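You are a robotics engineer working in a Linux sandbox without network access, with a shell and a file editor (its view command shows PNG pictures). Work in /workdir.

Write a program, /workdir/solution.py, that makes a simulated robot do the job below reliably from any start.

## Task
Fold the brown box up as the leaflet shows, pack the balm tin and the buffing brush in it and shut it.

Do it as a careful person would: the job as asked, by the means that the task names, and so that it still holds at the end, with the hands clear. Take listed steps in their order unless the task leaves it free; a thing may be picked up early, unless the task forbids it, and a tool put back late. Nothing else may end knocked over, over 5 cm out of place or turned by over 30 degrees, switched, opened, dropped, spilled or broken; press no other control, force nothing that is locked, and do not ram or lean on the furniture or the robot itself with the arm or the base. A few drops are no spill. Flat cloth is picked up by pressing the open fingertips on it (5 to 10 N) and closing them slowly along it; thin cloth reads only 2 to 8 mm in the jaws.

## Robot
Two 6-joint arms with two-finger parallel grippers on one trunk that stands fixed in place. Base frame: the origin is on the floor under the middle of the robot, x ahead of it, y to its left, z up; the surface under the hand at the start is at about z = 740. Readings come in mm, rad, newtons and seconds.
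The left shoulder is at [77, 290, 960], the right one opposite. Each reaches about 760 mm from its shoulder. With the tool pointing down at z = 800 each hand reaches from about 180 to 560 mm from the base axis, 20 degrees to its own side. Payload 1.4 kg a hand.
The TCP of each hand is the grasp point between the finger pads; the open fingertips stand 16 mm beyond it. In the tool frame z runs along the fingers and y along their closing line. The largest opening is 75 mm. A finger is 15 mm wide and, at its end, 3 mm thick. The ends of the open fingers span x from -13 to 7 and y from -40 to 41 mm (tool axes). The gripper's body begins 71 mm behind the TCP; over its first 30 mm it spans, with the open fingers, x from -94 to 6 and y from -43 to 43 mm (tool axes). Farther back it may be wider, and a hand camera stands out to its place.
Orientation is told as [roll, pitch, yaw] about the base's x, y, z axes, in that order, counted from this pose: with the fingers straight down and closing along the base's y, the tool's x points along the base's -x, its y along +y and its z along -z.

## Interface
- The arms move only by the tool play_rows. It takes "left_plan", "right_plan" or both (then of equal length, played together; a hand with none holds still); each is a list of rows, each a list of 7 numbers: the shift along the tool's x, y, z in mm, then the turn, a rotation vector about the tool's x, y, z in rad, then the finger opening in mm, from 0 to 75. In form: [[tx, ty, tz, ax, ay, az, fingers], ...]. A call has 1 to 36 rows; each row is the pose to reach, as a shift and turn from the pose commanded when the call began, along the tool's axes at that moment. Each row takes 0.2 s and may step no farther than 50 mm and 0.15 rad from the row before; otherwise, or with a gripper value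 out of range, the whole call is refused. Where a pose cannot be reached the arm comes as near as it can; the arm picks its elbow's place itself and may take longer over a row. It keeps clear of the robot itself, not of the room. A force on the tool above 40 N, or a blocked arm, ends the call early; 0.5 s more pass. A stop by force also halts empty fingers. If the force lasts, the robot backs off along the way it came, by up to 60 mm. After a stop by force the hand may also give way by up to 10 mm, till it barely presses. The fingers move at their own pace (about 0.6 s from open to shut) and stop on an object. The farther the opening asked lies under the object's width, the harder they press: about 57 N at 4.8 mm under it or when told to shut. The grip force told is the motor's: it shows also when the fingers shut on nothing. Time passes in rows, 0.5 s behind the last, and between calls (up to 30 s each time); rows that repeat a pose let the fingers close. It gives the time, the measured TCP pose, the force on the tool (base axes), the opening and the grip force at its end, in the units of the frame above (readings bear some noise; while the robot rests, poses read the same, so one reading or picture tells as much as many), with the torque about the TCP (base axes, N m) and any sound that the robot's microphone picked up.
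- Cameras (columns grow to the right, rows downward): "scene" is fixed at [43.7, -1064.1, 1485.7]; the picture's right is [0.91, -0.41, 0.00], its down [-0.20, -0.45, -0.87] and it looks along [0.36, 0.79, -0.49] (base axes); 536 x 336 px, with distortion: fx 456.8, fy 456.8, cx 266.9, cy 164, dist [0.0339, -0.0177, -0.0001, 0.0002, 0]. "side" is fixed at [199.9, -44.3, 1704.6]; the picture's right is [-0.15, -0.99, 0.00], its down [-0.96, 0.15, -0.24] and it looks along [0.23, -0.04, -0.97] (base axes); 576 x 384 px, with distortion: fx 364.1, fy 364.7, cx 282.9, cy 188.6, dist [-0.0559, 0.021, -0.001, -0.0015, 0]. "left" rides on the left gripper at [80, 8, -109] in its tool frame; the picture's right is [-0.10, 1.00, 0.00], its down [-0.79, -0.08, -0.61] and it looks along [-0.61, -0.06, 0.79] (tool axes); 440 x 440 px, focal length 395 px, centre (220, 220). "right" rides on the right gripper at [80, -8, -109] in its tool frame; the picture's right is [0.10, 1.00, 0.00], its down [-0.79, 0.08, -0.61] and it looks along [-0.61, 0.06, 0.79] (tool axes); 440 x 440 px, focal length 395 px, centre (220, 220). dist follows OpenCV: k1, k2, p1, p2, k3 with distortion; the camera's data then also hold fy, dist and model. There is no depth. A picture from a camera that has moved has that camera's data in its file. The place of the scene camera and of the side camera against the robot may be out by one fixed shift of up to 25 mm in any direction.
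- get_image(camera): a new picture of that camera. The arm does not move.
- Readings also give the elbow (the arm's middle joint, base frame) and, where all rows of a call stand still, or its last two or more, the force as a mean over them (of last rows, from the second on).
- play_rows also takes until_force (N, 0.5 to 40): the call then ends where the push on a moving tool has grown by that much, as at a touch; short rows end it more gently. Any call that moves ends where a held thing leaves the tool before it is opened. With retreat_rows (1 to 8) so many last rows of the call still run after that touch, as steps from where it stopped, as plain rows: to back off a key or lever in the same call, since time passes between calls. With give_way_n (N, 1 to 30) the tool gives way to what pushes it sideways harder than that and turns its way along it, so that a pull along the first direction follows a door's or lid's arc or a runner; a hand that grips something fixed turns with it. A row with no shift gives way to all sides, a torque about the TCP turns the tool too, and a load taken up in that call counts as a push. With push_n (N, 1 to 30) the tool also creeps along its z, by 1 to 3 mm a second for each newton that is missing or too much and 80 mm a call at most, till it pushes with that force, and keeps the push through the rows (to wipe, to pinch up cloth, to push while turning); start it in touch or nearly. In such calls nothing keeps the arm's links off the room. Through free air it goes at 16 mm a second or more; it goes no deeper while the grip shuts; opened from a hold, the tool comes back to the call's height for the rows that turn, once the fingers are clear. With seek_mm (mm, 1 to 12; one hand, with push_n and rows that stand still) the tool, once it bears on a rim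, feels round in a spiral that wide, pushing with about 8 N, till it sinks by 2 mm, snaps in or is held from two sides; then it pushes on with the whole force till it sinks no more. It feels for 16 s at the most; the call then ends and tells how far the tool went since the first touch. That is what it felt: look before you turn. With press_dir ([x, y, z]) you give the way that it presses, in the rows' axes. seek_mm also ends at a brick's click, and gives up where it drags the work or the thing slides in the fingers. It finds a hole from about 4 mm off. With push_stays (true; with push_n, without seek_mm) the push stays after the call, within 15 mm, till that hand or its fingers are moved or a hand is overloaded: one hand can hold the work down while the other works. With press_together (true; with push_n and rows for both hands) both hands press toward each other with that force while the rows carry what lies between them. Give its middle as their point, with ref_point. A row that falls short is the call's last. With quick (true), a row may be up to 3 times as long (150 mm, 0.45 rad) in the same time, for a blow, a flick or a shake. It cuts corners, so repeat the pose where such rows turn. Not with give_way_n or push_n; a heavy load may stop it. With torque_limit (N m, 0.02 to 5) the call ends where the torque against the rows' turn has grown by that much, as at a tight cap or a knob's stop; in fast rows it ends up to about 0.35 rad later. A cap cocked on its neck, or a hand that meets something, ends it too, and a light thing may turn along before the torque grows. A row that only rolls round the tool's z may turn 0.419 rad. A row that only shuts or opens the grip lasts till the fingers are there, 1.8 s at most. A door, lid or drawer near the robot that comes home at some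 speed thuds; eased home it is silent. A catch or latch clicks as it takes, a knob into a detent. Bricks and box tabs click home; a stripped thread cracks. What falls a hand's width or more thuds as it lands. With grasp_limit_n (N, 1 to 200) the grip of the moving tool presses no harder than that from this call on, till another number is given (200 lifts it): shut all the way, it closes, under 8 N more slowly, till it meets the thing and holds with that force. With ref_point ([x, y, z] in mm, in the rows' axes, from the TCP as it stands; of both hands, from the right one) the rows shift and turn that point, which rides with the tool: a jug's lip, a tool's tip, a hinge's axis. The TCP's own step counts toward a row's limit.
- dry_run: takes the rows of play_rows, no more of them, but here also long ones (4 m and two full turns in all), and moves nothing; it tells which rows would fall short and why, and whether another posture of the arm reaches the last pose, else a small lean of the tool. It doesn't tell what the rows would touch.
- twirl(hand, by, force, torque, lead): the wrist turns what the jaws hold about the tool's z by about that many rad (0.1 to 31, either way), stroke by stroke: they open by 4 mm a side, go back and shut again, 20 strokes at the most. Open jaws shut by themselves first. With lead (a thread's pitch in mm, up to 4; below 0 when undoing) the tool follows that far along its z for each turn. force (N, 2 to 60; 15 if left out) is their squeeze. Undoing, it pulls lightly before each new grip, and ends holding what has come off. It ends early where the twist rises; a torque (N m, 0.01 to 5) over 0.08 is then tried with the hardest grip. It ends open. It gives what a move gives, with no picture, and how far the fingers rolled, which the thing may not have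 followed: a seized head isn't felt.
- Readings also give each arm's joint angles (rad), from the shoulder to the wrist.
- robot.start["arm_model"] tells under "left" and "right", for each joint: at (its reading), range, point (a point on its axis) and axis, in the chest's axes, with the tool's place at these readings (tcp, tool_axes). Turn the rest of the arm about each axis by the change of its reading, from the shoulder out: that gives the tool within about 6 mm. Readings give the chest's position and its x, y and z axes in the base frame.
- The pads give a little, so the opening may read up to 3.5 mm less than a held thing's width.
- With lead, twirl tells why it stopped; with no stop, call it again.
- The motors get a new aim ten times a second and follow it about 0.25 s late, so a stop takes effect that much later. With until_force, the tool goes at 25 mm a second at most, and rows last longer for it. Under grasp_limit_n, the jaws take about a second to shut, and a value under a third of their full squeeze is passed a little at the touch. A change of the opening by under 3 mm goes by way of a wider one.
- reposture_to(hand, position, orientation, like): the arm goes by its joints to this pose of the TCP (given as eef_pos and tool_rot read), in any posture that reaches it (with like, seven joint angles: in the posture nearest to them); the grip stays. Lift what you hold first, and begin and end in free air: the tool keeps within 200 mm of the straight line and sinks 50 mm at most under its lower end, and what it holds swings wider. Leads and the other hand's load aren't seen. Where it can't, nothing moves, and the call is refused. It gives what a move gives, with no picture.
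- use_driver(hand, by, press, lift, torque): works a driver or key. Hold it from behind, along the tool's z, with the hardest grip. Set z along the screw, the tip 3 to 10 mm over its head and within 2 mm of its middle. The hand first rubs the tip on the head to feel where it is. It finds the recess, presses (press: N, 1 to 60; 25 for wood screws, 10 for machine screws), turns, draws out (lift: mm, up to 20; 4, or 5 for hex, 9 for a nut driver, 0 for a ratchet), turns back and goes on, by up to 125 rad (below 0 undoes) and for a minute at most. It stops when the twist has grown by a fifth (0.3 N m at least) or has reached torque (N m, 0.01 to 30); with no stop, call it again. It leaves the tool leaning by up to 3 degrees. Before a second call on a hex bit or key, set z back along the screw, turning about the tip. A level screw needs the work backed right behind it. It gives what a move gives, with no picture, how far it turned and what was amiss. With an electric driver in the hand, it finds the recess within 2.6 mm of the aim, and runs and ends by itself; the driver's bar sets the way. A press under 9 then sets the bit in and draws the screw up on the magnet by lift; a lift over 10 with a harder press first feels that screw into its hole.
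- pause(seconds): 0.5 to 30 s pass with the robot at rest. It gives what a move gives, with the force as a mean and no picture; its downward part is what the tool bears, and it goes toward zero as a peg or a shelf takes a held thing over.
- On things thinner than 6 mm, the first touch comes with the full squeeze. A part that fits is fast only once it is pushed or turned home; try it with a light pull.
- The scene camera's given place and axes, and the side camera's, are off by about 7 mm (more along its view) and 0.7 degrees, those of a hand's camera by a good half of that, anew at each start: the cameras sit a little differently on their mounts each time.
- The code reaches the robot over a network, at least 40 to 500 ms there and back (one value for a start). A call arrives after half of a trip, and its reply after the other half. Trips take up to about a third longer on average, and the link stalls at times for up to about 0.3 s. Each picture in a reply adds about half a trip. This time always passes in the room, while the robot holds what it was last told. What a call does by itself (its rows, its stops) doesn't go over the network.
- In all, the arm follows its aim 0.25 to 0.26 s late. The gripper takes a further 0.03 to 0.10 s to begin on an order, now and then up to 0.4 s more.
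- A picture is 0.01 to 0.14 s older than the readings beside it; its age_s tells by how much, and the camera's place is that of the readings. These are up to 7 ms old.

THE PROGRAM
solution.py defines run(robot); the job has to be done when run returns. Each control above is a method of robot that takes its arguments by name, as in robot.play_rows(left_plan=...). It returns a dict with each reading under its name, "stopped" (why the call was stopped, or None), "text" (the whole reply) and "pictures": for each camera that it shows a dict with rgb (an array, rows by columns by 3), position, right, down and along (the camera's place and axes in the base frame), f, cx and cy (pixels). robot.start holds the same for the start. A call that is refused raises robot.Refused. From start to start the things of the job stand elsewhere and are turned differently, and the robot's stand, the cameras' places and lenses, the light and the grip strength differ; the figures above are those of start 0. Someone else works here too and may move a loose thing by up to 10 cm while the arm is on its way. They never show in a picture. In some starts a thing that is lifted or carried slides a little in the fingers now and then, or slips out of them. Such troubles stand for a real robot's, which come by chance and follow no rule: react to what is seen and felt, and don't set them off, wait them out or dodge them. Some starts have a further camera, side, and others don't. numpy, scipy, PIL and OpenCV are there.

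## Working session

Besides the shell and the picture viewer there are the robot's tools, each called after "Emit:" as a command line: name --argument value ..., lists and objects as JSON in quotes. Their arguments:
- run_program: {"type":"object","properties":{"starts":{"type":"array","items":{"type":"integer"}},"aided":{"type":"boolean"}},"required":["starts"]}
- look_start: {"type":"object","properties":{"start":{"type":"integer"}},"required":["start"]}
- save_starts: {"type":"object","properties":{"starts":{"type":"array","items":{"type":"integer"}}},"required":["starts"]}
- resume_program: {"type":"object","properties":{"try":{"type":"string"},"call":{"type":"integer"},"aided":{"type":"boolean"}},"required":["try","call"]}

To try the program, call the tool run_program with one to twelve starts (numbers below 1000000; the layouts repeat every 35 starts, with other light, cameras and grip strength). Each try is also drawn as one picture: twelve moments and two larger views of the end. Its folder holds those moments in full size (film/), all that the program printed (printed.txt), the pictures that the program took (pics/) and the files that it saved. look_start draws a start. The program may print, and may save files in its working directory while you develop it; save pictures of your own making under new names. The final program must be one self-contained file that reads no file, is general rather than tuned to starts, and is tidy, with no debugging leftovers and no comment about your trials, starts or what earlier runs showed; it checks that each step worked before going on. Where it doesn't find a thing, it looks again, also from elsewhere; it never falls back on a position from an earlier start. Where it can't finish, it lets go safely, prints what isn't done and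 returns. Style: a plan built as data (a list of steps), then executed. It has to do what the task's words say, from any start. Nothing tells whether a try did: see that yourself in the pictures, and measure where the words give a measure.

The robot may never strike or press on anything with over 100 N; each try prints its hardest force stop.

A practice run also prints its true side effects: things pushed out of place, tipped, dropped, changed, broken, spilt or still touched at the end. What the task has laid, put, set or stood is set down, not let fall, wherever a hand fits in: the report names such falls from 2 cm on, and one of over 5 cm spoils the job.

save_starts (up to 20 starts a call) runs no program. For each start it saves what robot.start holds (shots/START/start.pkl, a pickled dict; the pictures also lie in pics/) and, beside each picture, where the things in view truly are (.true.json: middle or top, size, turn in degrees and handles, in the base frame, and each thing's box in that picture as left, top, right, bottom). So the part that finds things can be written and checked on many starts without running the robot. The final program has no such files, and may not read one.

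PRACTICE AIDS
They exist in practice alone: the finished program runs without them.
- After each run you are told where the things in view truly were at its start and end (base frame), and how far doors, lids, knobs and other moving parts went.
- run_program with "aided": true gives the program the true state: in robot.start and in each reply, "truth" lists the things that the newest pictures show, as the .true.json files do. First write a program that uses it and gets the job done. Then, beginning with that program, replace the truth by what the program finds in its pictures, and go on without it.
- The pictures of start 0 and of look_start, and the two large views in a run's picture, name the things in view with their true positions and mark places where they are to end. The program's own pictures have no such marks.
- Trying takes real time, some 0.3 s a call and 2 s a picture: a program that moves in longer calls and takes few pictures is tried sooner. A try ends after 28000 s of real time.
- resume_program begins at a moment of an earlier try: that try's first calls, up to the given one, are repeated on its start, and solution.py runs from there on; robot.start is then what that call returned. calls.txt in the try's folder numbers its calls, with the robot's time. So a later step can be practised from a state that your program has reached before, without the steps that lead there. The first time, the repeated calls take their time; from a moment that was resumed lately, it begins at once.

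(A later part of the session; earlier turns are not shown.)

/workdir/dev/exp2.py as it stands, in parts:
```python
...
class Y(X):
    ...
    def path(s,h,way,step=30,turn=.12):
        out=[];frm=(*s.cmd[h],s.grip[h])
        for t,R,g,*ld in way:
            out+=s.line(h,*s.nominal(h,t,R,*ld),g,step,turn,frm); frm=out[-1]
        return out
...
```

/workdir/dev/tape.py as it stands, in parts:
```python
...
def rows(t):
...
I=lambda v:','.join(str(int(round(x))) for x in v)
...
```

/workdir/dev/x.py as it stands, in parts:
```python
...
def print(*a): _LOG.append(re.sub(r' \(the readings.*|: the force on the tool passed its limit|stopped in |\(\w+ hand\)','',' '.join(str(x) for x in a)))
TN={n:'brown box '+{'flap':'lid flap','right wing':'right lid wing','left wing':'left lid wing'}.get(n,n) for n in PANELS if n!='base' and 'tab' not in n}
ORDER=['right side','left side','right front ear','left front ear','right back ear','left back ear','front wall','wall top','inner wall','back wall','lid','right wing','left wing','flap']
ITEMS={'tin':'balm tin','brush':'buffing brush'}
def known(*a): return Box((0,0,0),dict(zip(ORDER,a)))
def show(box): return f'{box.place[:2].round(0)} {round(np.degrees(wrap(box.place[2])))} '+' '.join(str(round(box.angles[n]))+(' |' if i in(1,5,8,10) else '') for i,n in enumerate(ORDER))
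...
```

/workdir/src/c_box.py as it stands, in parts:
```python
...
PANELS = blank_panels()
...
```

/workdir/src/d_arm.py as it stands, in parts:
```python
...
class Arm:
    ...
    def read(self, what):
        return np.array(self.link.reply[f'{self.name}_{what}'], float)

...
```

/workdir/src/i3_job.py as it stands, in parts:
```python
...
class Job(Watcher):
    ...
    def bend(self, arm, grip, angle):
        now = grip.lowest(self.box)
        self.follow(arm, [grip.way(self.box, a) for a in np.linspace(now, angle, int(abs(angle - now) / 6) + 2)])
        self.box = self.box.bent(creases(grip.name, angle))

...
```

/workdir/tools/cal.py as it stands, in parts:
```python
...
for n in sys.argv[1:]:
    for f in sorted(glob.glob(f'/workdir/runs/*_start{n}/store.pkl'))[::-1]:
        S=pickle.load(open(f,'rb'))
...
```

```bash
cd /workdir && cat > tools/log.sh <<'E'
#!/usr/bin/env python3
"""log.sh [run pattern] [from line]: the logs, with only the creases that changed"""
import sys,glob,re,os
p=sys.argv[1] if len(sys.argv)>1 else sorted(os.listdir('/workdir/runs'))[-1].split('_')[0]
N='rs ls rfe lfe rbe lbe fw wt iw bw l rw lw f'.split()
for d in sorted(glob.glob(f'/workdir/runs/{p}*')):
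    print('==',d.split('/')[-1]); old=[0]*14; o=''; pl=None
    if not os.path.exists(d+'/log.txt'): continue
    for l in open(d+'/log.txt').read().split('\n'):
        m=re.match(r' (#\d+ )?c(\d+) \[ *(-?\d+)\.? +(-?\d+)\.? *\] (-?\d+) ((?:-?\d+ (?:\| )?){14})(.*)',l+' ')
        if m:
            a=[int(x) for x in m[6].replace('|','').split()]; ch=[i for i in range(14) if abs(a[i]-old[i])>2]; P=[int(m[k]) for k in(3,4,5)]
            o+=f' c{m[2]}'+(f' @{P[0]},{P[1]},{P[2]}' if pl is None or max(abs(P[0]-pl[0]),abs(P[1]-pl[1]),2*abs((P[2]-pl[2]+180)%360-180))>14 else '')+''.join(f' {N[i]}{a[i]}' for i in ch)+(' '+m[7].strip() if m[7].strip() else '')+';'; pl=P
            for i in ch: old[i]=a[i]
        else:
            l=re.sub(r'While about to [^:]*: ','W:',l); l=re.sub(r' goal.*|\'|the ','',l).replace('right ','R').replace('left ','L').replace('. ',' ').replace('.]',']'); o+=' '+re.sub(' +',' ',l).replace('[ ','[')
    print(o[-int(sys.argv[2]):] if len(sys.argv)>2 else o)
E
tools/log.sh
```

```text
== 081_start0
 survey stored 0 lift Rside L 0.9/0.6 c14 @436,-99,-148 rs16; lift Lside L 1.0/0.5 c26 ls4; lift Rside L 0.9/0.6 c38 rs29; fold Rside L 1.0/0.5 c49 rs86 rfe-10 rbe-10; lift Lside L 1.0/0.5 c61 ls7; lift Lside L 1.0/0.4 c73; lift Lside L 0.7/0.1 c86 ls12; lift Lside L 0.6/-0.0 c98; lift Lside L 0.5/-0.1 c111; lift Lside L 0.4/-0.2 c124; slide RRside to [403 -158] -140 c134 @406,-155,-141; lift Lside R 1.0/1.0 c145 ls30; fold Lside L 0.9/0.4 c157 ls88 lfe-12 lbe-12; fold Rback ear R 1.0/0.9 c177 rbe94; fold Lfront ear R 0.6/0.5 c198 lfe85; fold Rfront ear R 0.5/0.2 c220 rfe87; slide RLside to [400 -177] -171 c230 @400,-175,-171; fold Lback ear R 1.0/0.9 c247 ls84 lbe86; lift inner wall R 1.0/1.0 c258 ls88 wt6; lift inner wall R 1.0/1.0 c271 wt12 iw4; roll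 front wall over L 0.5/0.2 c295 fw52 wt54 iw7; roll front wall over L 0.5/0.2 W:inner wall did not go down. c317 wt29 iw68; slide RLside to [424 -253] -21 c327 @424,-253,-22; roll front wall over R 1.0/0.8 W:inner wall did not go down. c349 wt24; roll front wall over R 1.0/0.6 W:inner wall did not go down. c372; roll front wall over R 1.0/0.5 W:inner wall did not go down. c396; roll front wall over R 1.0/0.4 W:Rarm stopped (row 3 at 40 N c417 wt21; roll front wall over R 1.0/0.6 W:inner wall did not go down. c441; slide RLside to [411 -248] -11 c452 @420,-251,-11; Trouble(it did not manage to roll front wall over) [(run, 2492), (main, 2520), (complete, 2010)] [] end t 1212.3 cpu 38
== 081_start12
 survey stored 12 lift Rside R 1.0/0.8 c14 @528,-144,125 rs15; lift Rside R 1.0/0.8 c26 rs27; fold Rside R 1.0/0.8 c37 rs88 rfe-13 rbe-13; lift Lside R 1.0/0.6 c48 ls16; lift Lside R 1.0/0.6 c62 ls26; slide RRside to [447 -155] 96 c71 @451,-155,97; fold Lside R 1.0/0.9 c82 ls87 lfe-11 lbe-11; slide RLside to [376 -228] 6 c91 @371,-230,7; fold Lfront ear R 1.0/1.0 c109 lfe87; fold Rfront ear R 0.9/0.9 c127 rfe86; fold Lback ear R 0.7/0.6 c146 lbe95; fold Rback ear R 0.2/0.1 c166 rbe91; lift inner wall R 1.0/1.0 c177 wt4; lift inner wall R 1.0/1.0 c190 wt10 iw5; roll front wall over R 1.0/0.8 c214 rfe90 lfe90 fw89 wt80 iw99 ck2; lift Rwing R 1.0/0.8 c226 rw12 ck2; lift Rwing R 1.0/0.8 W:finger missed edge of Rwing. c238 rw7 ck2; lift Rwing L 1.0/0.6 c251 rw18 ck2; slide RLside to [540 -370] 86 c261 @546,-372,85 ck2; lift Lwing R 1.0/1.0 W:Rarm stopped (row 1 at 40 N c269 ck2; lift Lwing R 1.0/0.9 W:Rarm stopped (row 1 at 40 N c278 ck2; lift Lwing R 1.0/0.7 c290 lw20 ck2; fold Rwing R 1.0/0.8 c301 rw89 ck2; fold Lwing R 0.9/0.6 W:fingers missed Lwing. c309 ck2; fold Lwing R 1.0/0.7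 c320 lw89 ck2; lift flap R 0.9/0.8 c332 f12 ck2; lift flap R 0.6/0.6 c344 f21 ck2; slide RLside to [565 -358] 41 c353 @567,-357,42 ck2; fold flap R 1.0/1.0 c364 f66 ck2; slide RLside to [398 -151] -147 c373 @396,-145,-149 ck2; raise lid and back wall R 0.9/0.9 c391 bw32 ck2; pack tin L 1.0/0.8 c403 @381,-106,-145 ck2; pack brush L 1.0/0.7 c414 ck2; slide RRside to [381 44] 175 c424 @383,48,176 ck2; shut lid R 1.0/0.9 c453 ls90 lbe89 bw87 l93 f86 ck2; end t 1163.8 cpu 59
== 081_start3
 survey stored 3 lift Rside R 1.0/1.0 c14 @409,-83,145 rs12; lift Rside R 1.0/1.0 c26 rs24; lift Lside R 1.0/1.0 c36 ls16; lift Lside R 1.0/1.0 c48 ls24; fold Lside R 0.8/0.3 W:fingers missed Lside. c56 @379,-66,148; fold Lside R 1.0/0.2 c68 @335,-47,153 ls18; fold Lside R 0.6/0.2 W:fingers missed Lside. c76; slide RLside to [422 -190] 105 W:fingers missed Lside. c84 @307,-35,157 ls21; slide RLside to [432 -210] 97 c94 @427,-173,101 ls28; fold Lside R 1.0/0.9 c105 ls87 lfe-11 lbe-11; fold Rside R 1.0/0.8 c116 rs87 rfe-11 rbe-11; slide RLside to [407 -241] 9 c125 @406,-240,10; fold Lfront ear R 1.0/1.0 c143 lfe87; fold Lback ear R 1.0/0.9 c161 lbe95; fold Rfront ear R 0.9/0.9 c181 rfe84; fold Rback ear R 0.5/0.4 c201 rbe91; lift inner wall R 1.0/1.0 c213 wt7 iw11; roll front wall over R 1.0/0.7 c237 @384,-244,8 fw52 wt32 iw70; roll front wall over R 1.0/0.8 W:inner wall did not go down. c260 @415,-212,12 rbe74 lbe78 wt19; roll front wall over R 1.0/0.5 W:inner wall did not go down. c281; roll front wall over R 0.9/0.5 W:inner wall did not go down. c302 wt25; roll front wall over R 0.8/0.4 W:inner wall did not go down. c323 wt21; slide RLside to [348 -40] -167 c334 @349,-39,-169; roll front wall over L 1.0/0.9 W:inner wall did not go down. c355; roll front wall over L 1.0/0.7 W:inner wall did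 not go down. c376; Trouble(it did not manage to roll front wall over) [(run, 2492), (main, 2520), (complete, 2010)] [] end t 1129.6 cpu 57
== 081_start5
 survey stored 5 lift Rside R 0.6/0.6 W:Rarm stopped (row 1 at 40 N c11 @417,-131,-149; lift Rside R 0.7/0.6 c23 @367,-146,-151; lift Lside R 1.0/1.0 c33 ls19; lift Rside R 0.4/0.4 c45 @340,-148,-152 rs14; slide LLside to [365 -123] -132 W:fingers missed Lside. c54 @322,-157,-149; slide LLside to [347 -157] -119 c64 @339,-174,-119 ls46; lift Rside R 1.0/1.0 W:Rarm stopped (row 15 at 41 N c76 rs19; slide RRside to [335 -205] -78 W:fingers missed Rside. c84 @350,-158,-119; slide RRside to [325 -258] -89 c94 @326,-222,-91 rs41; fold Lside R 1.0/0.8 c105 ls88 lfe-13 lbe-13; fold Rside R 1.0/0.8 c116 rs87 rfe-11 rbe-11; slide RLside to [382 -246] -1 c125 @386,-251,-2; fold Rfront ear R 1.0/1.0 c145 rfe87; fold Lfront ear R 1.0/1.0 c164 lfe86; fold Lback ear R 1.0/0.9 c183 lbe94; slide RLside to [393 -302] 10 c193 @397,-300,11; fold Rback ear R 1.0/1.0 c211 rbe90; lift inner wall R 1.0/1.0 c222 wt6; lift inner wall R 1.0/1.0 c234 rfe82 wt13; roll front wall over R 1.0/0.6 c258 rfe90 lfe90 fw90 wt77 iw102; press tabs home R 1.0/1.0 c268 wt88 iw91 ck2; lift Rwing R 1.0/1.0 W:Rarm stopped (row 1 at 40 N c277 ck2; lift Rwing R 1.0/1.0 c287 rw23 ck2; slide RLside to [523 -474] 72 c296 @531,-476,72 ck2; lift Lwing R 1.0/1.0 W:Rarm stopped (row 1 at 40 N c305 ck2; lift Lwing R 1.0/0.9 c316 lw24 ck2; fold Rwing R 1.0/0.8 c327 rw88 ck2; fold Lwing R 0.9/0.7 c339 @544,-427,74 ck2; fold Lwing R 0.9/0.6 c350 lw88 ck2; lift flap R 1.0/1.0 c361 f14 ck2; lift flap R 1.0/1.0 c373 f26 ck2; fold flap R 0.7/0.3 c384 f65 ck2; slide RLside to [350 -222] -145 c394 @362,-222,-146 ck2; raise lid and back wall R 1.0/0.8 c412 bw27 ck2; pack tin L 1.0/0.8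 c424 ck2; pack brush L 1.0/0.8 c435 ck2; slide RRside to [388 26] 174 c446 @390,29,176 ck2; shut lid R 1.0/0.9 c475 rs90 lbe89 bw87 l94 f85 ck2; end t 1216.2 cpu 69
== 081_start7
 survey stored 7 lift Lside R 0.9/0.7 c13 @479,-299,154 ls9; lift Rside R 1.0/0.6 c24 @463,-293,154 rs6; lift Rside R 1.0/0.8 W:Rarm stopped (row 16 at 42 N c36 rs12; lift Rside R 1.0/0.7 W:Rarm stopped (row 15 at 43 N c48 rs16; lift Rside R 1.0/0.7 W:Rarm stopped (row 14 at 40 N c60 rs19; lift Lside R 1.0/0.6 c73 ls17; slide RRside to [431 -332] 95 W:fingers missed Rside. c81 @453,-293,153; slide RRside to [428 -293] 93 c91 @434,-309,94 rs46; fold Rside R 1.0/0.9 c102 rs88 rfe-13 rbe-14; fold Lside R 1.0/0.8 c113 ls87 lfe-11 lbe-11; slide RLside to [413 -184] 25 c122 @407,-187,26; fold Lfront ear R 1.0/1.0 c139 lfe87; fold Lback ear R 1.0/0.8 c158 lbe94; fold Rback ear R 0.7/0.6 c178 @439,-183,35 rbe82; fold Rback ear R 1.0/0.7 c199 rbe92; slide RLside to [399 -181] 17 c209 @404,-181,18; fold Rfront ear R 0.8/0.8 c227 @389,-180,15 rs81 rfe78; lift inner wall R 1.0/1.0 c238 rs88 wt4; lift inner wall R 1.0/1.0 c251 wt10 iw6; roll front wall over R 1.0/0.8 W:Rarm stopped (row 5 at 40 N c275 rfe85 fw52 wt33 iw70; roll front wall over R 1.0/0.6 W:inner wall did not go down. c296 wt22; roll front wall over R 0.9/0.5 W:Rarm stopped (row 9 at 40 N c314 wt29; roll front wall over R 0.6/0.2 W:inner wall did not go down. c336 wt23; roll front wall over R 0.9/0.2 W:inner wall did not go down. c357; slide RLside to [398 -149] -175 c368 @406,-152,-175; roll front wall over L 0.9/0.7 W:inner wall did not go down. c389 wt19; roll front wall over L 0.9/0.5 W:inner wall did not go down. c411; Trouble(it did not manage to roll front wall over) [(run, 2492), (main, 2520), (complete, 2010)] [] end t 1031.0 cpu 49
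```

View /workdir/runs/081_start5/film.png

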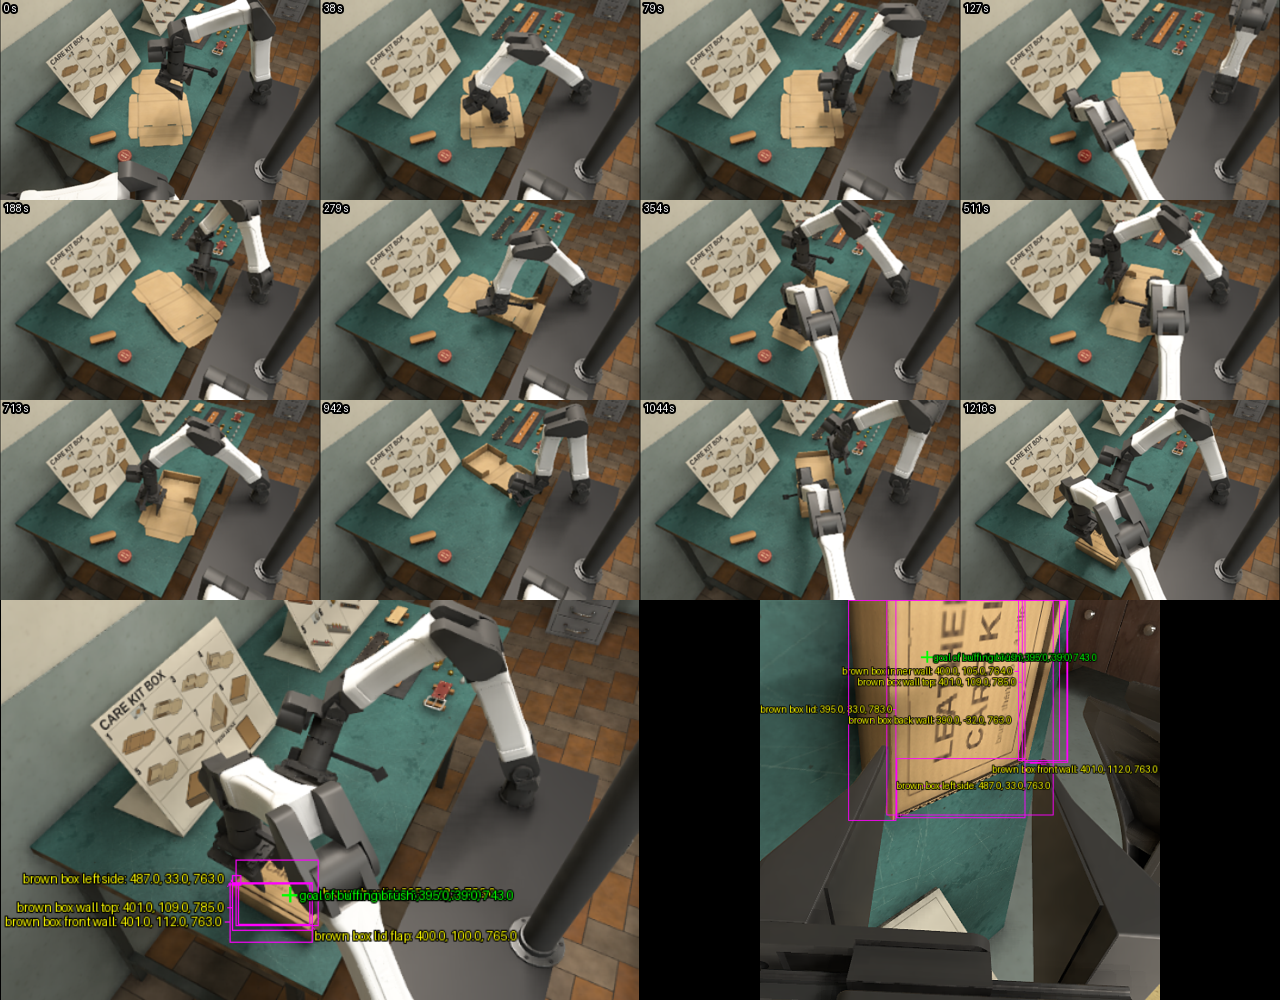

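```bash
cd /workdir && for a in "081_start0 280 317" "081_start3 222 237" "081_start7 260 296" "081_start12 200 213" "081_start5 243 257"; do echo == $a; python3 dev/tape.py $a fw wt iw | grep -v "hover\|land" | cut -c1-90; done
```

```text
== 081_start0 280 317
280 L track -16,-173,5 F1,-1,3 g0 lag-1,0,2 a0,12,4   
281 L track -15,-171,5 F1,-2,5 g0 lag-2,2,3 a0,12,4   
282 L run -16,-116,53 F1,-6,2 g62  a62,27,11   
283 L run -24,-61,43 F15,-8,29 g27 lag-13,1,39 a93,68,18   
284 L track -24,-61,43 F13,-6,28 g27 lag-14,1,39 a92,69,18   
285 L track -22,-62,40 F13,-7,28 g27 lag-18,0,41 a92,71,18   
286 L run -27,-60,46 F10,-1,20 g7 lag-14,7,36 a92,81,8   
287 L run -27,-58,48 F3,3,11 g12 lag-13,10,25 a90,83,8   
288 L grip -27,-61,48 F2,4,10 g7 lag-13,7,25 a91,83,8   
289 L grip -23,-63,38 F0,-1,28 g7 lag-9,4,15 a91,97,8   
290 L unload -29,-60,52 F4,-1,4 g7 lag21,-8,-50 a90,83,8   
291 L grip -30,-61,53 F3,4,5 g26 lag-1,-1,1 a80,87,9   
292 L rise -31,-59,128 F0,2,-2 g26 lag-1,2,-5 a52,54,7   
293 R unload -47,38,5 F2,-1,3 g0 lag16,7,-15 a52,54,7   
294 R rise -48,37,51 F-1,1,-2 g0 lag-1,0,-4 a52,54,7   
295 R wait -46,37,50 F0,0,-2 g0  a52,54,7   
roll front wall over L 0.5/0.2
302 R grip -43,33,1 F0,2,25 g0 lag-6,-9,7 a52,54,7   
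303 L run -16,-173,13 F1,-1,2 g0 lag-1,1,0 a52,54,7   
304 L track -15,-172,5 F2,-2,5 g0 lag-1,2,2 a52,54,7 box-2,1,0   
305 L track -16,-173,5 F1,1,4 g0 lag-2,4,3 a52,54,7   
306 L run -13,-102,55 F1,-3,3 g65  a58,54,7   
307 L run -18,-64,29 F8,-2,18 g39 lag-8,-2,26 a80,13,113   
308 L track -18,-64,29 F8,-7,19 g39 lag-8,-2,26 a80,11,115   
309 L track -17,-64,28 F5,-11,26 g38 lag-11,-5,29 a80,11,116   
310 L run -19,-65,30 F7,2,12 g38 lag-5,3,20 a80,8,118   
While about to roll the front wall over: the inner wall did not go down.
311 L grip -15,-68,23 F1,-2,14 g62 lag-1,0,13 a56,29,69   
312 L unload -22,-66,31 F1,1,1 g63 lag7,0,-16 a60,29,68   
313 L rise -25,-62,104 F0,1,-3 g63 lag-3,4,3 a52,29,68   
314 R grip -42,24,5 F3,0,28 g24 lag-6,-18,11 a52,29,68   
315 R unload -44,21,10 F2,1,4 g25 lag11,14,-19 a52,29,68   
316 R rise -44,23,75 F0,0,-3 g25 lag0,2,-5 a52,29,68   
317 R wait -42,23,75 F-1,0,-4 g25  a52,29,68   
== 081_start3 222 237
222 R track 2,-172,3 F-2,2,2 g0 lag2,2,0 a0,7,11   
223 R track 1,-175,3 F-1,2,2 g0 lag3,1,-1 a0,7,11   
224 R run -1,-117,44 F2,-6,-1 g64  a61,19,21   
225 R run 4,-63,28 F-4,1,3 g28  a86,59,80  STOP 
226 R run 3,-62,13 F1,0,7 g25 lag9,2,7 a88,65,91 box0,4,1   
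227 R track 3,-61,10 F-3,0,3 g26 lag5,3,3 a88,57,98 box-2,0,-1   
228 R track 1,-61,10 F2,1,2 g30 lag3,5,3 a87,52,96 box-1,-2,0   
229 R run 2,-70,9 F0,0,0 g8 lag-4,1,-2 a91,59,120 box-2,0,0   
230 R run 3,-69,20 F0,0,0 g12 lag-3,2,-3 a90,57,118 tilt4  
231 R grip 2,-68,19 F3,-1,-2 g10 lag-5,0,-4 a91,59,120 box-1,-3,-1 tilt3  
232 R grip -1,-70,4 F-1,1,16 g9 lag-25,4,-17 a91,60,119 box-18,6,1   
233 R unload 2,-69,6 F-1,2,2 g9 lag-18,2,-12 a91,61,119   
234 R grip 0,-63,5 F0,1,2 g26 lag-2,4,-1 a88,49,105 box0,-2,0   
235 R rise 4,-69,83 F0,1,-3 g26 lag-1,-2,-2 a52,32,70 box-3,5,-2   
236 L rise 28,36,46 F0,-1,-4 g0 lag0,2,-11 a52,32,70   
237 L wait 28,38,45 F1,-1,-3 g0  a52,32,70   
== 081_start7 260 296
260 R run 2,-117,46 F3,-6,0 g62  a60,24,15   
261 R run 2,-60,10 F1,0,7 g28 lag4,0,2 a89,48,103   
262 R track 2,-60,8 F-1,0,6 g27 lag4,0,1 a88,49,103   
263 R track 2,-60,6 F3,0,2 g27 lag7,0,-1 a88,49,103   
264 R run 2,-70,7 F2,1,0 g8 lag2,-2,-2 a91,58,122   
265 R run 3,-67,17 F2,-1,-6 g12 lag3,0,-5 a90,51,122   
266 R grip 3,-68,17 F2,0,-6 g9 lag3,-1,-5 a91,56,121   
267 R grip -5,-68,0 F2,-1,25 g9 lag-5,0,-22 a91,60,119   
268 R unload 2,-68,6 F-2,0,-2 g9 lag-25,5,-13 a91,60,119   
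269 R grip 1,-65,5 F-2,2,2 g26 lag0,3,0 a89,50,109   
270 R rise 1,-65,32 F-1,0,4 g26 lag-1,1,-53 a85,44,97  STOP 
While about to roll the front wall over: the right arm stopped (row 5  at 40 N
271 L grip 3,36,13 F1,-2,3 g25 lag15,-39,38 a85,44,97   
272 L rise 1,41,70 F1,1,-4 g25 lag-2,4,-13 a85,44,97   
273 R grip 0,-73,31 F0,1,3 g52 lag0,0,-1 a56,33,70 box0,7,0   
274 R rise 2,-74,97 F0,0,-3 g52 lag3,0,-4 a52,33,70 box0,2,0   
275 R wait 0,-74,97 F0,1,-3 g52  a52,33,70   
roll front wall over R 1.0/0.6
282 L grip -5,49,-1 F-1,2,17 g0 lag8,-25,23 a52,33,70 box0,-2,0   
283 R run -3,-169,18 F-4,3,3 g0 lag-3,5,5 a52,33,70   
284 R track 1,-171,4 F0,-2,1 g0 lag1,3,1 a52,33,70   
285 R track 2,-174,3 F-4,4,2 g0 lag3,3,1 a52,33,70   
286 R run -1,-109,44 F2,-4,-3 g64  a52,33,70   
287 R run -5,-68,15 F-1,-3,21 g40 lag-2,-8,7 a68,20,100   
288 R track -5,-68,14 F-2,-2,20 g40 lag-2,-8,7 a68,20,100   
289 R track -6,-68,12 F-8,-3,30 g40 lag-8,-12,9 a68,21,100   
290 R run -5,-72,14 F-8,1,17 g40 lag-5,-4,5 a66,21,100   
While about to roll the front wall over: the inner wall did not go down.
291 L grip -4,39,6 F-1,0,16 g24 lag8,-35,30 a65,21,100   
292 L unload -3,35,11 F-1,3,7 g25 lag-8,25,-37 a65,21,100   
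293 L rise -5,42,63 F0,0,-4 g25 lag-2,7,-19 a65,22,100 tilt1  
294 R grip -2,-70,10 F0,0,2 g65 lag1,0,1 a52,22,70 box1,2,1   
295 R rise 1,-70,76 F0,0,-1 g65 lag3,0,-4 a52,22,70   
296 R wait -1,-69,76 F1,0,-3 g65  a52,22,70   
== 081_start12 200 213
200 R track 1,-175,2 F-2,2,2 g0 lag1,0,-1 a0,10,5   
201 R run 0,-115,46 F2,-5,-1 g61  a63,24,13   
202 R run 1,-60,9 F-1,-1,6 g27 lag3,0,2 a91,98,55   
203 R track 1,-60,9 F-2,0,6 g27 lag3,0,1 a91,98,55   
204 R track 1,-60,8 F0,-1,5 g27 lag4,0,0 a91,98,56   
205 R run 1,-71,9 F-4,1,3 g9 lag1,-2,0 a90,71,110   
206 R run 2,-70,19 F0,0,-3 g11 lag2,-1,-4 a90,70,108   
207 R grip 2,-71,19 F-1,-1,0 g9 lag2,-2,-3 a90,70,110   
208 R grip -3,-68,6 F1,-2,19 g9 lag-3,1,-16 a91,80,101   click
209 R unload 2,-70,9 F-1,1,0 g9 lag-16,5,-9 a90,80,100   
210 R grip -6,-69,7 F-1,0,2 g26 lag-9,1,-1 a89,80,99   
211 R rise -6,-68,85 F0,-1,-3 g26 lag0,1,-2 a89,80,99   
212 L unload 0,42,5 F-1,4,6 g0 lag-12,21,-34 a89,80,99   
213 L rise -3,50,38 F-1,0,-3 g0 lag-4,9,-18 a89,80,99 box-1,2,0   
== 081_start5 243 257
243 R track -14,-172,4 F-3,5,2 g0 lag1,1,1 a0,13,2   
244 R track -15,-174,4 F-3,6,2 g0 lag3,0,1 a0,13,2   
245 R run -13,-114,48 F2,-6,-1 g61  a60,32,10   
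246 R run -12,-60,24 F-2,2,3 g30  a86,82,56  STOP 
247 R run -14,-59,12 F3,-1,3 g27 lag7,1,4 a89,94,58 box0,2,1   
248 R track -14,-59,12 F2,-1,4 g27 lag7,1,4 a89,94,58   
249 R track -15,-61,11 F2,1,6 g27 lag9,1,5 a89,95,58   
250 R run -14,-69,11 F2,0,6 g9 lag2,2,1 a90,74,106 box-2,2,0   
251 R run -16,-68,22 F1,0,-3 g12 lag0,2,-1 a90,75,104   
252 R grip -16,-69,23 F-1,2,0 g9 lag-1,2,-1 a90,75,105   
253 R grip -21,-67,17 F1,2,20 g9 lag-6,2,-5 a90,77,103   
254 R unload -16,-67,21 F-2,0,3 g9 lag-21,4,-15 a90,77,103   
255 R grip -24,-62,17 F0,0,1 g26 lag-8,5,-4 a90,77,102   
256 R rise -23,-64,96 F0,1,-2 g26 lag1,-2,-1 a90,77,102   
257 L rise 4,40,47 F-1,0,-2 g0 lag-2,2,-9 a90,77,102   
```

```bash
cd /workdir && cat >> dev/tape.py <<'E'
E
python3 - <<'E'
exec(open('/workdir/dev/tape.py').read().split("if __name__")[0])
for t,a,b,n in [('081_start3',49,66,'left side'),('081_start3',85,93,'left side'),('081_start7',74,79,'right side'),('081_start5',46,52,'left side'),('081_start5',77,82,'right side'),('081_start5',329,338,'left wing'),('081_start12',302,307,'left wing'),('081_start12',27,33,'right side'),('081_start7',159,177,'right back ear')]:
    S=rows(t); P=PANELS[n]; print('==',t,n)
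    for e in S['tape']:
        if a<=e['n']<=b and 'hand' in e and e['who'][0] not in('swing','rise','unload'):
            tip,R,F,g,q=e[e['hand']]; bx=e['B']; o=(tip-P.hinge)@P.outward; ang=bx.bend(n)
            print(e['n'],e['hand'][0],e['who'][0][:6],f'out{o:.0f} z{tip[2]:.0f} al{(tip-P.hinge)@P.along:.0f} slope{np.degrees(np.arctan2(-R[2,2],-R[:,2]@P.outward)):.0f} p{np.degrees(np.arcsin(R[:,2]@P.along)):.0f} F{F@P.outward:.0f},{F[2]:.0f} g{g:.1f} a{ang:.0f} box',I(bx.place[:2]),round(np.degrees(bx.place[2])),'tilt%d'%e['tilt'] if e['tilt'] else '')
E
```

```text
== 081_start3 left side
50 r close_ out22 z30 al5 slope55 p-38 F5,-2 g51.6 a24 box 400,-77 145 
51 r track out24 z31 al-2 slope56 p-39 F4,-2 g51.6 a24 box 400,-77 145 
52 r track out11 z19 al1 slope55 p-39 F5,-2 g51.6 a24 box 400,-77 145 
53 r close_ out39 z31 al-0 slope58 p-41 F-3,-2 g0.1 a24 box 379,-66 148 
54 r grip out38 z30 al1 slope58 p-41 F4,-1 g25.0 a24 box 379,-66 148 
58 r close_ out26 z30 al-12 slope56 p-37 F3,0 g51.9 a24 box 379,-66 148 
59 r track out27 z27 al-19 slope57 p-38 F3,-1 g51.9 a24 box 379,-66 148 
60 r track out12 z19 al-15 slope57 p-38 F5,-1 g51.7 a24 box 379,-66 148 
61 r close_ out35 z26 al-14 slope59 p-40 F-3,0 g1.9 a35 box 363,-58 151 
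62 r bend out43 z26 al-13 slope96 p-37 F-2,2 g0.2 a23 box 334,-47 153 
63 r bend out14 z12 al-12 slope148 p-34 F-1,3 g0.2 a18 box 335,-47 153 
65 r bend out50 z31 al-12 slope94 p-38 F-2,1 g0.2 a18 box 335,-47 153 
66 r grip out45 z29 al-11 slope92 p-38 F-2,1 g30.0 a18 box 335,-47 153 
== 081_start3 left side
86 r close_ out30 z33 al0 slope57 p-22 F-1,2 g55.9 a21 box 307,-35 157 
87 r track out26 z25 al0 slope57 p-22 F2,1 g55.9 a21 box 307,-35 157 
88 r track out14 z18 al3 slope58 p-21 F5,2 g55.9 a21 box 307,-35 157 
89 r close_ out31 z25 al4 slope57 p-24 F-0,2 g3.2 a39 box 291,-29 159 
90 r bend out21 z33 al4 slope89 p-22 F2,13 g3.6 a57 box 282,-28 159 
91 r slide out30 z32 al5 slope90 p-23 F-2,4 g3.7 a50 box 427,-174 101 
92 r grip out37 z31 al8 slope92 p-22 F-0,0 g29.8 a28 box 427,-173 101 
93 r let_go out37 z67 al6 slope92 p-23 F-1,-2 g29.8 a28 box 427,-173 101 
== 081_start7 right side
75 r close_ out32 z29 al-5 slope57 p-1 F1,2 g59.1 a19 box 431,-282 155 
76 r track out23 z27 al2 slope57 p-0 F0,2 g59.1 a19 box 431,-282 155 
77 r track out10 z19 al-3 slope56 p-1 F2,3 g59.1 a19 box 431,-282 155 
78 r close_ out37 z28 al-1 slope56 p1 F-1,-2 g0.0 a19 box 453,-293 153 
79 r grip out39 z27 al-4 slope56 p1 F-1,-3 g24.9 a19 box 453,-293 153 
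== 081_start5 left side
48 l close_ out38 z22 al-5 slope46 p42 F5,-3 g45.1 a19 box 340,-148 -152 
49 l track out33 z27 al1 slope46 p42 F3,-3 g45.1 a19 box 340,-148 -152 
50 l track out19 z22 al1 slope45 p42 F5,-4 g45.1 a19 box 340,-148 -152 
51 l close_ out41 z28 al11 slope43 p41 F-1,-2 g0.0 a19 box 322,-157 -149 
52 l grip out41 z28 al11 slope43 p41 F1,-2 g24.8 a19 box 322,-157 -149 
== 081_start5 right side
78 r close_ out26 z32 al-1 slope56 p22 F0,2 g57.9 a19 box 335,-180 -118 
79 r track out23 z29 al-2 slope56 p22 F1,3 g57.9 a19 box 335,-180 -118 
80 r track out14 z18 al1 slope57 p22 F1,1 g57.9 a19 box 335,-180 -118 
81 r close_ out42 z26 al-1 slope57 p22 F-1,-3 g0.1 a19 box 350,-158 -119 
82 r grip out42 z28 al-1 slope57 p22 F-1,-1 g25.3 a19 box 350,-158 -119 
== 081_start5 left wing
329 r close_ out20 z36 al6 slope55 p1 F0,2 g43.3 a24 box 545,-469 73 
330 r track out21 z22 al-2 slope56 p-0 F1,0 g43.3 a24 box 545,-469 73 
331 r track out9 z13 al2 slope57 p-0 F4,-2 g43.3 a24 box 545,-469 73 
332 r close_ out29 z19 al-4 slope57 p-0 F-2,1 g2.1 a33 box 550,-452 73 tilt1
333 r bend out33 z24 al-11 slope89 p-0 F-1,2 g0.0 a24 box 544,-427 74 
334 r bend out8 z10 al-10 slope145 p0 F2,2 g0.0 a24 box 544,-427 74 
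336 r bend out36 z23 al-10 slope88 p0 F-1,1 g0.0 a24 box 544,-427 74 
337 r grip out34 z23 al-10 slope88 p0 F1,1 g29.8 a24 box 544,-427 74 
338 r let_go out34 z59 al-7 slope87 p1 F-1,-2 g29.8 a24 box 544,-427 74 
== 081_start12 left wing
303 r close_ out22 z32 al5 slope56 p1 F1,2 g47.8 a20 box 550,-358 86 
304 r track out22 z22 al-3 slope57 p-0 F1,2 g47.8 a20 box 550,-358 86 
305 r track out11 z14 al3 slope57 p0 F6,2 g47.8 a20 box 550,-358 86 
306 r close_ out34 z19 al-5 slope57 p1 F-1,-1 g0.0 a20 box 555,-348 83 
307 r grip out35 z21 al-5 slope57 p1 F-2,0 g25.2 a20 box 555,-348 83 
== 081_start12 right side
28 r close_ out37 z28 al-6 slope34 p38 F1,2 g25.7 a27 box 526,-140 125 
29 r track out35 z23 al-0 slope34 p38 F0,2 g25.7 a27 box 526,-140 125 
30 r track out22 z17 al1 slope34 p38 F1,1 g25.7 a27 box 526,-140 125 
31 r close_ out24 z18 al1 slope34 p38 F1,-0 g1.7 a34 box 527,-141 125 
32 r bend out-22 z19 al1 slope150 p39 F0,9 g3.5 a142 box 535,-143 125 
== 081_start7 right back ear
162 l hover out148 z12 al-58 slope48 p0 F2,3 g0.1 a-13 box 408,-187 26 
163 l hover out150 z13 al-58 slope48 p0 F-3,-4 g0.1 a-13 box 408,-187 26 
164 l hover out153 z13 al-61 slope48 p-0 F-2,-3 g0.1 a-13 box 408,-187 26 
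165 l land out159 z-1 al-62 slope49 p-0 F-0,8 g0.1 a-13 box 408,-187 26 
166 l grip out162 z-3 al-63 slope44 p-1 F-2,16 g0.1 a-13 box 408,-187 26 
167 r close_ out31 z58 al-14 slope90 p-4 F0,1 g25.9 a-13 box 408,-187 26 
168 r track out31 z50 al-12 slope90 p-3 F0,1 g25.9 a-13 box 408,-187 26 
169 r track out30 z26 al-15 slope90 p-3 F-0,2 g25.9 a-13 box 408,-186 26 
170 r close_ out29 z25 al-13 slope90 p-3 F-1,-0 g2.0 a-14 box 408,-186 26 
171 r bend out-23 z25 al-47 slope91 p3 F2,1 g2.5 a136 box 451,-179 38 
173 r bend out-0 z26 al-56 slope91 p1 F1,3 g2.2 a88 box 439,-183 35 
174 r grip out2 z27 al-69 slope91 p-2 F2,1 g30.1 a82 box 439,-183 35 
175 r let_go out1 z62 al-68 slope91 p-2 F-1,-2 g30.1 a82 box 439,-183 35 
```

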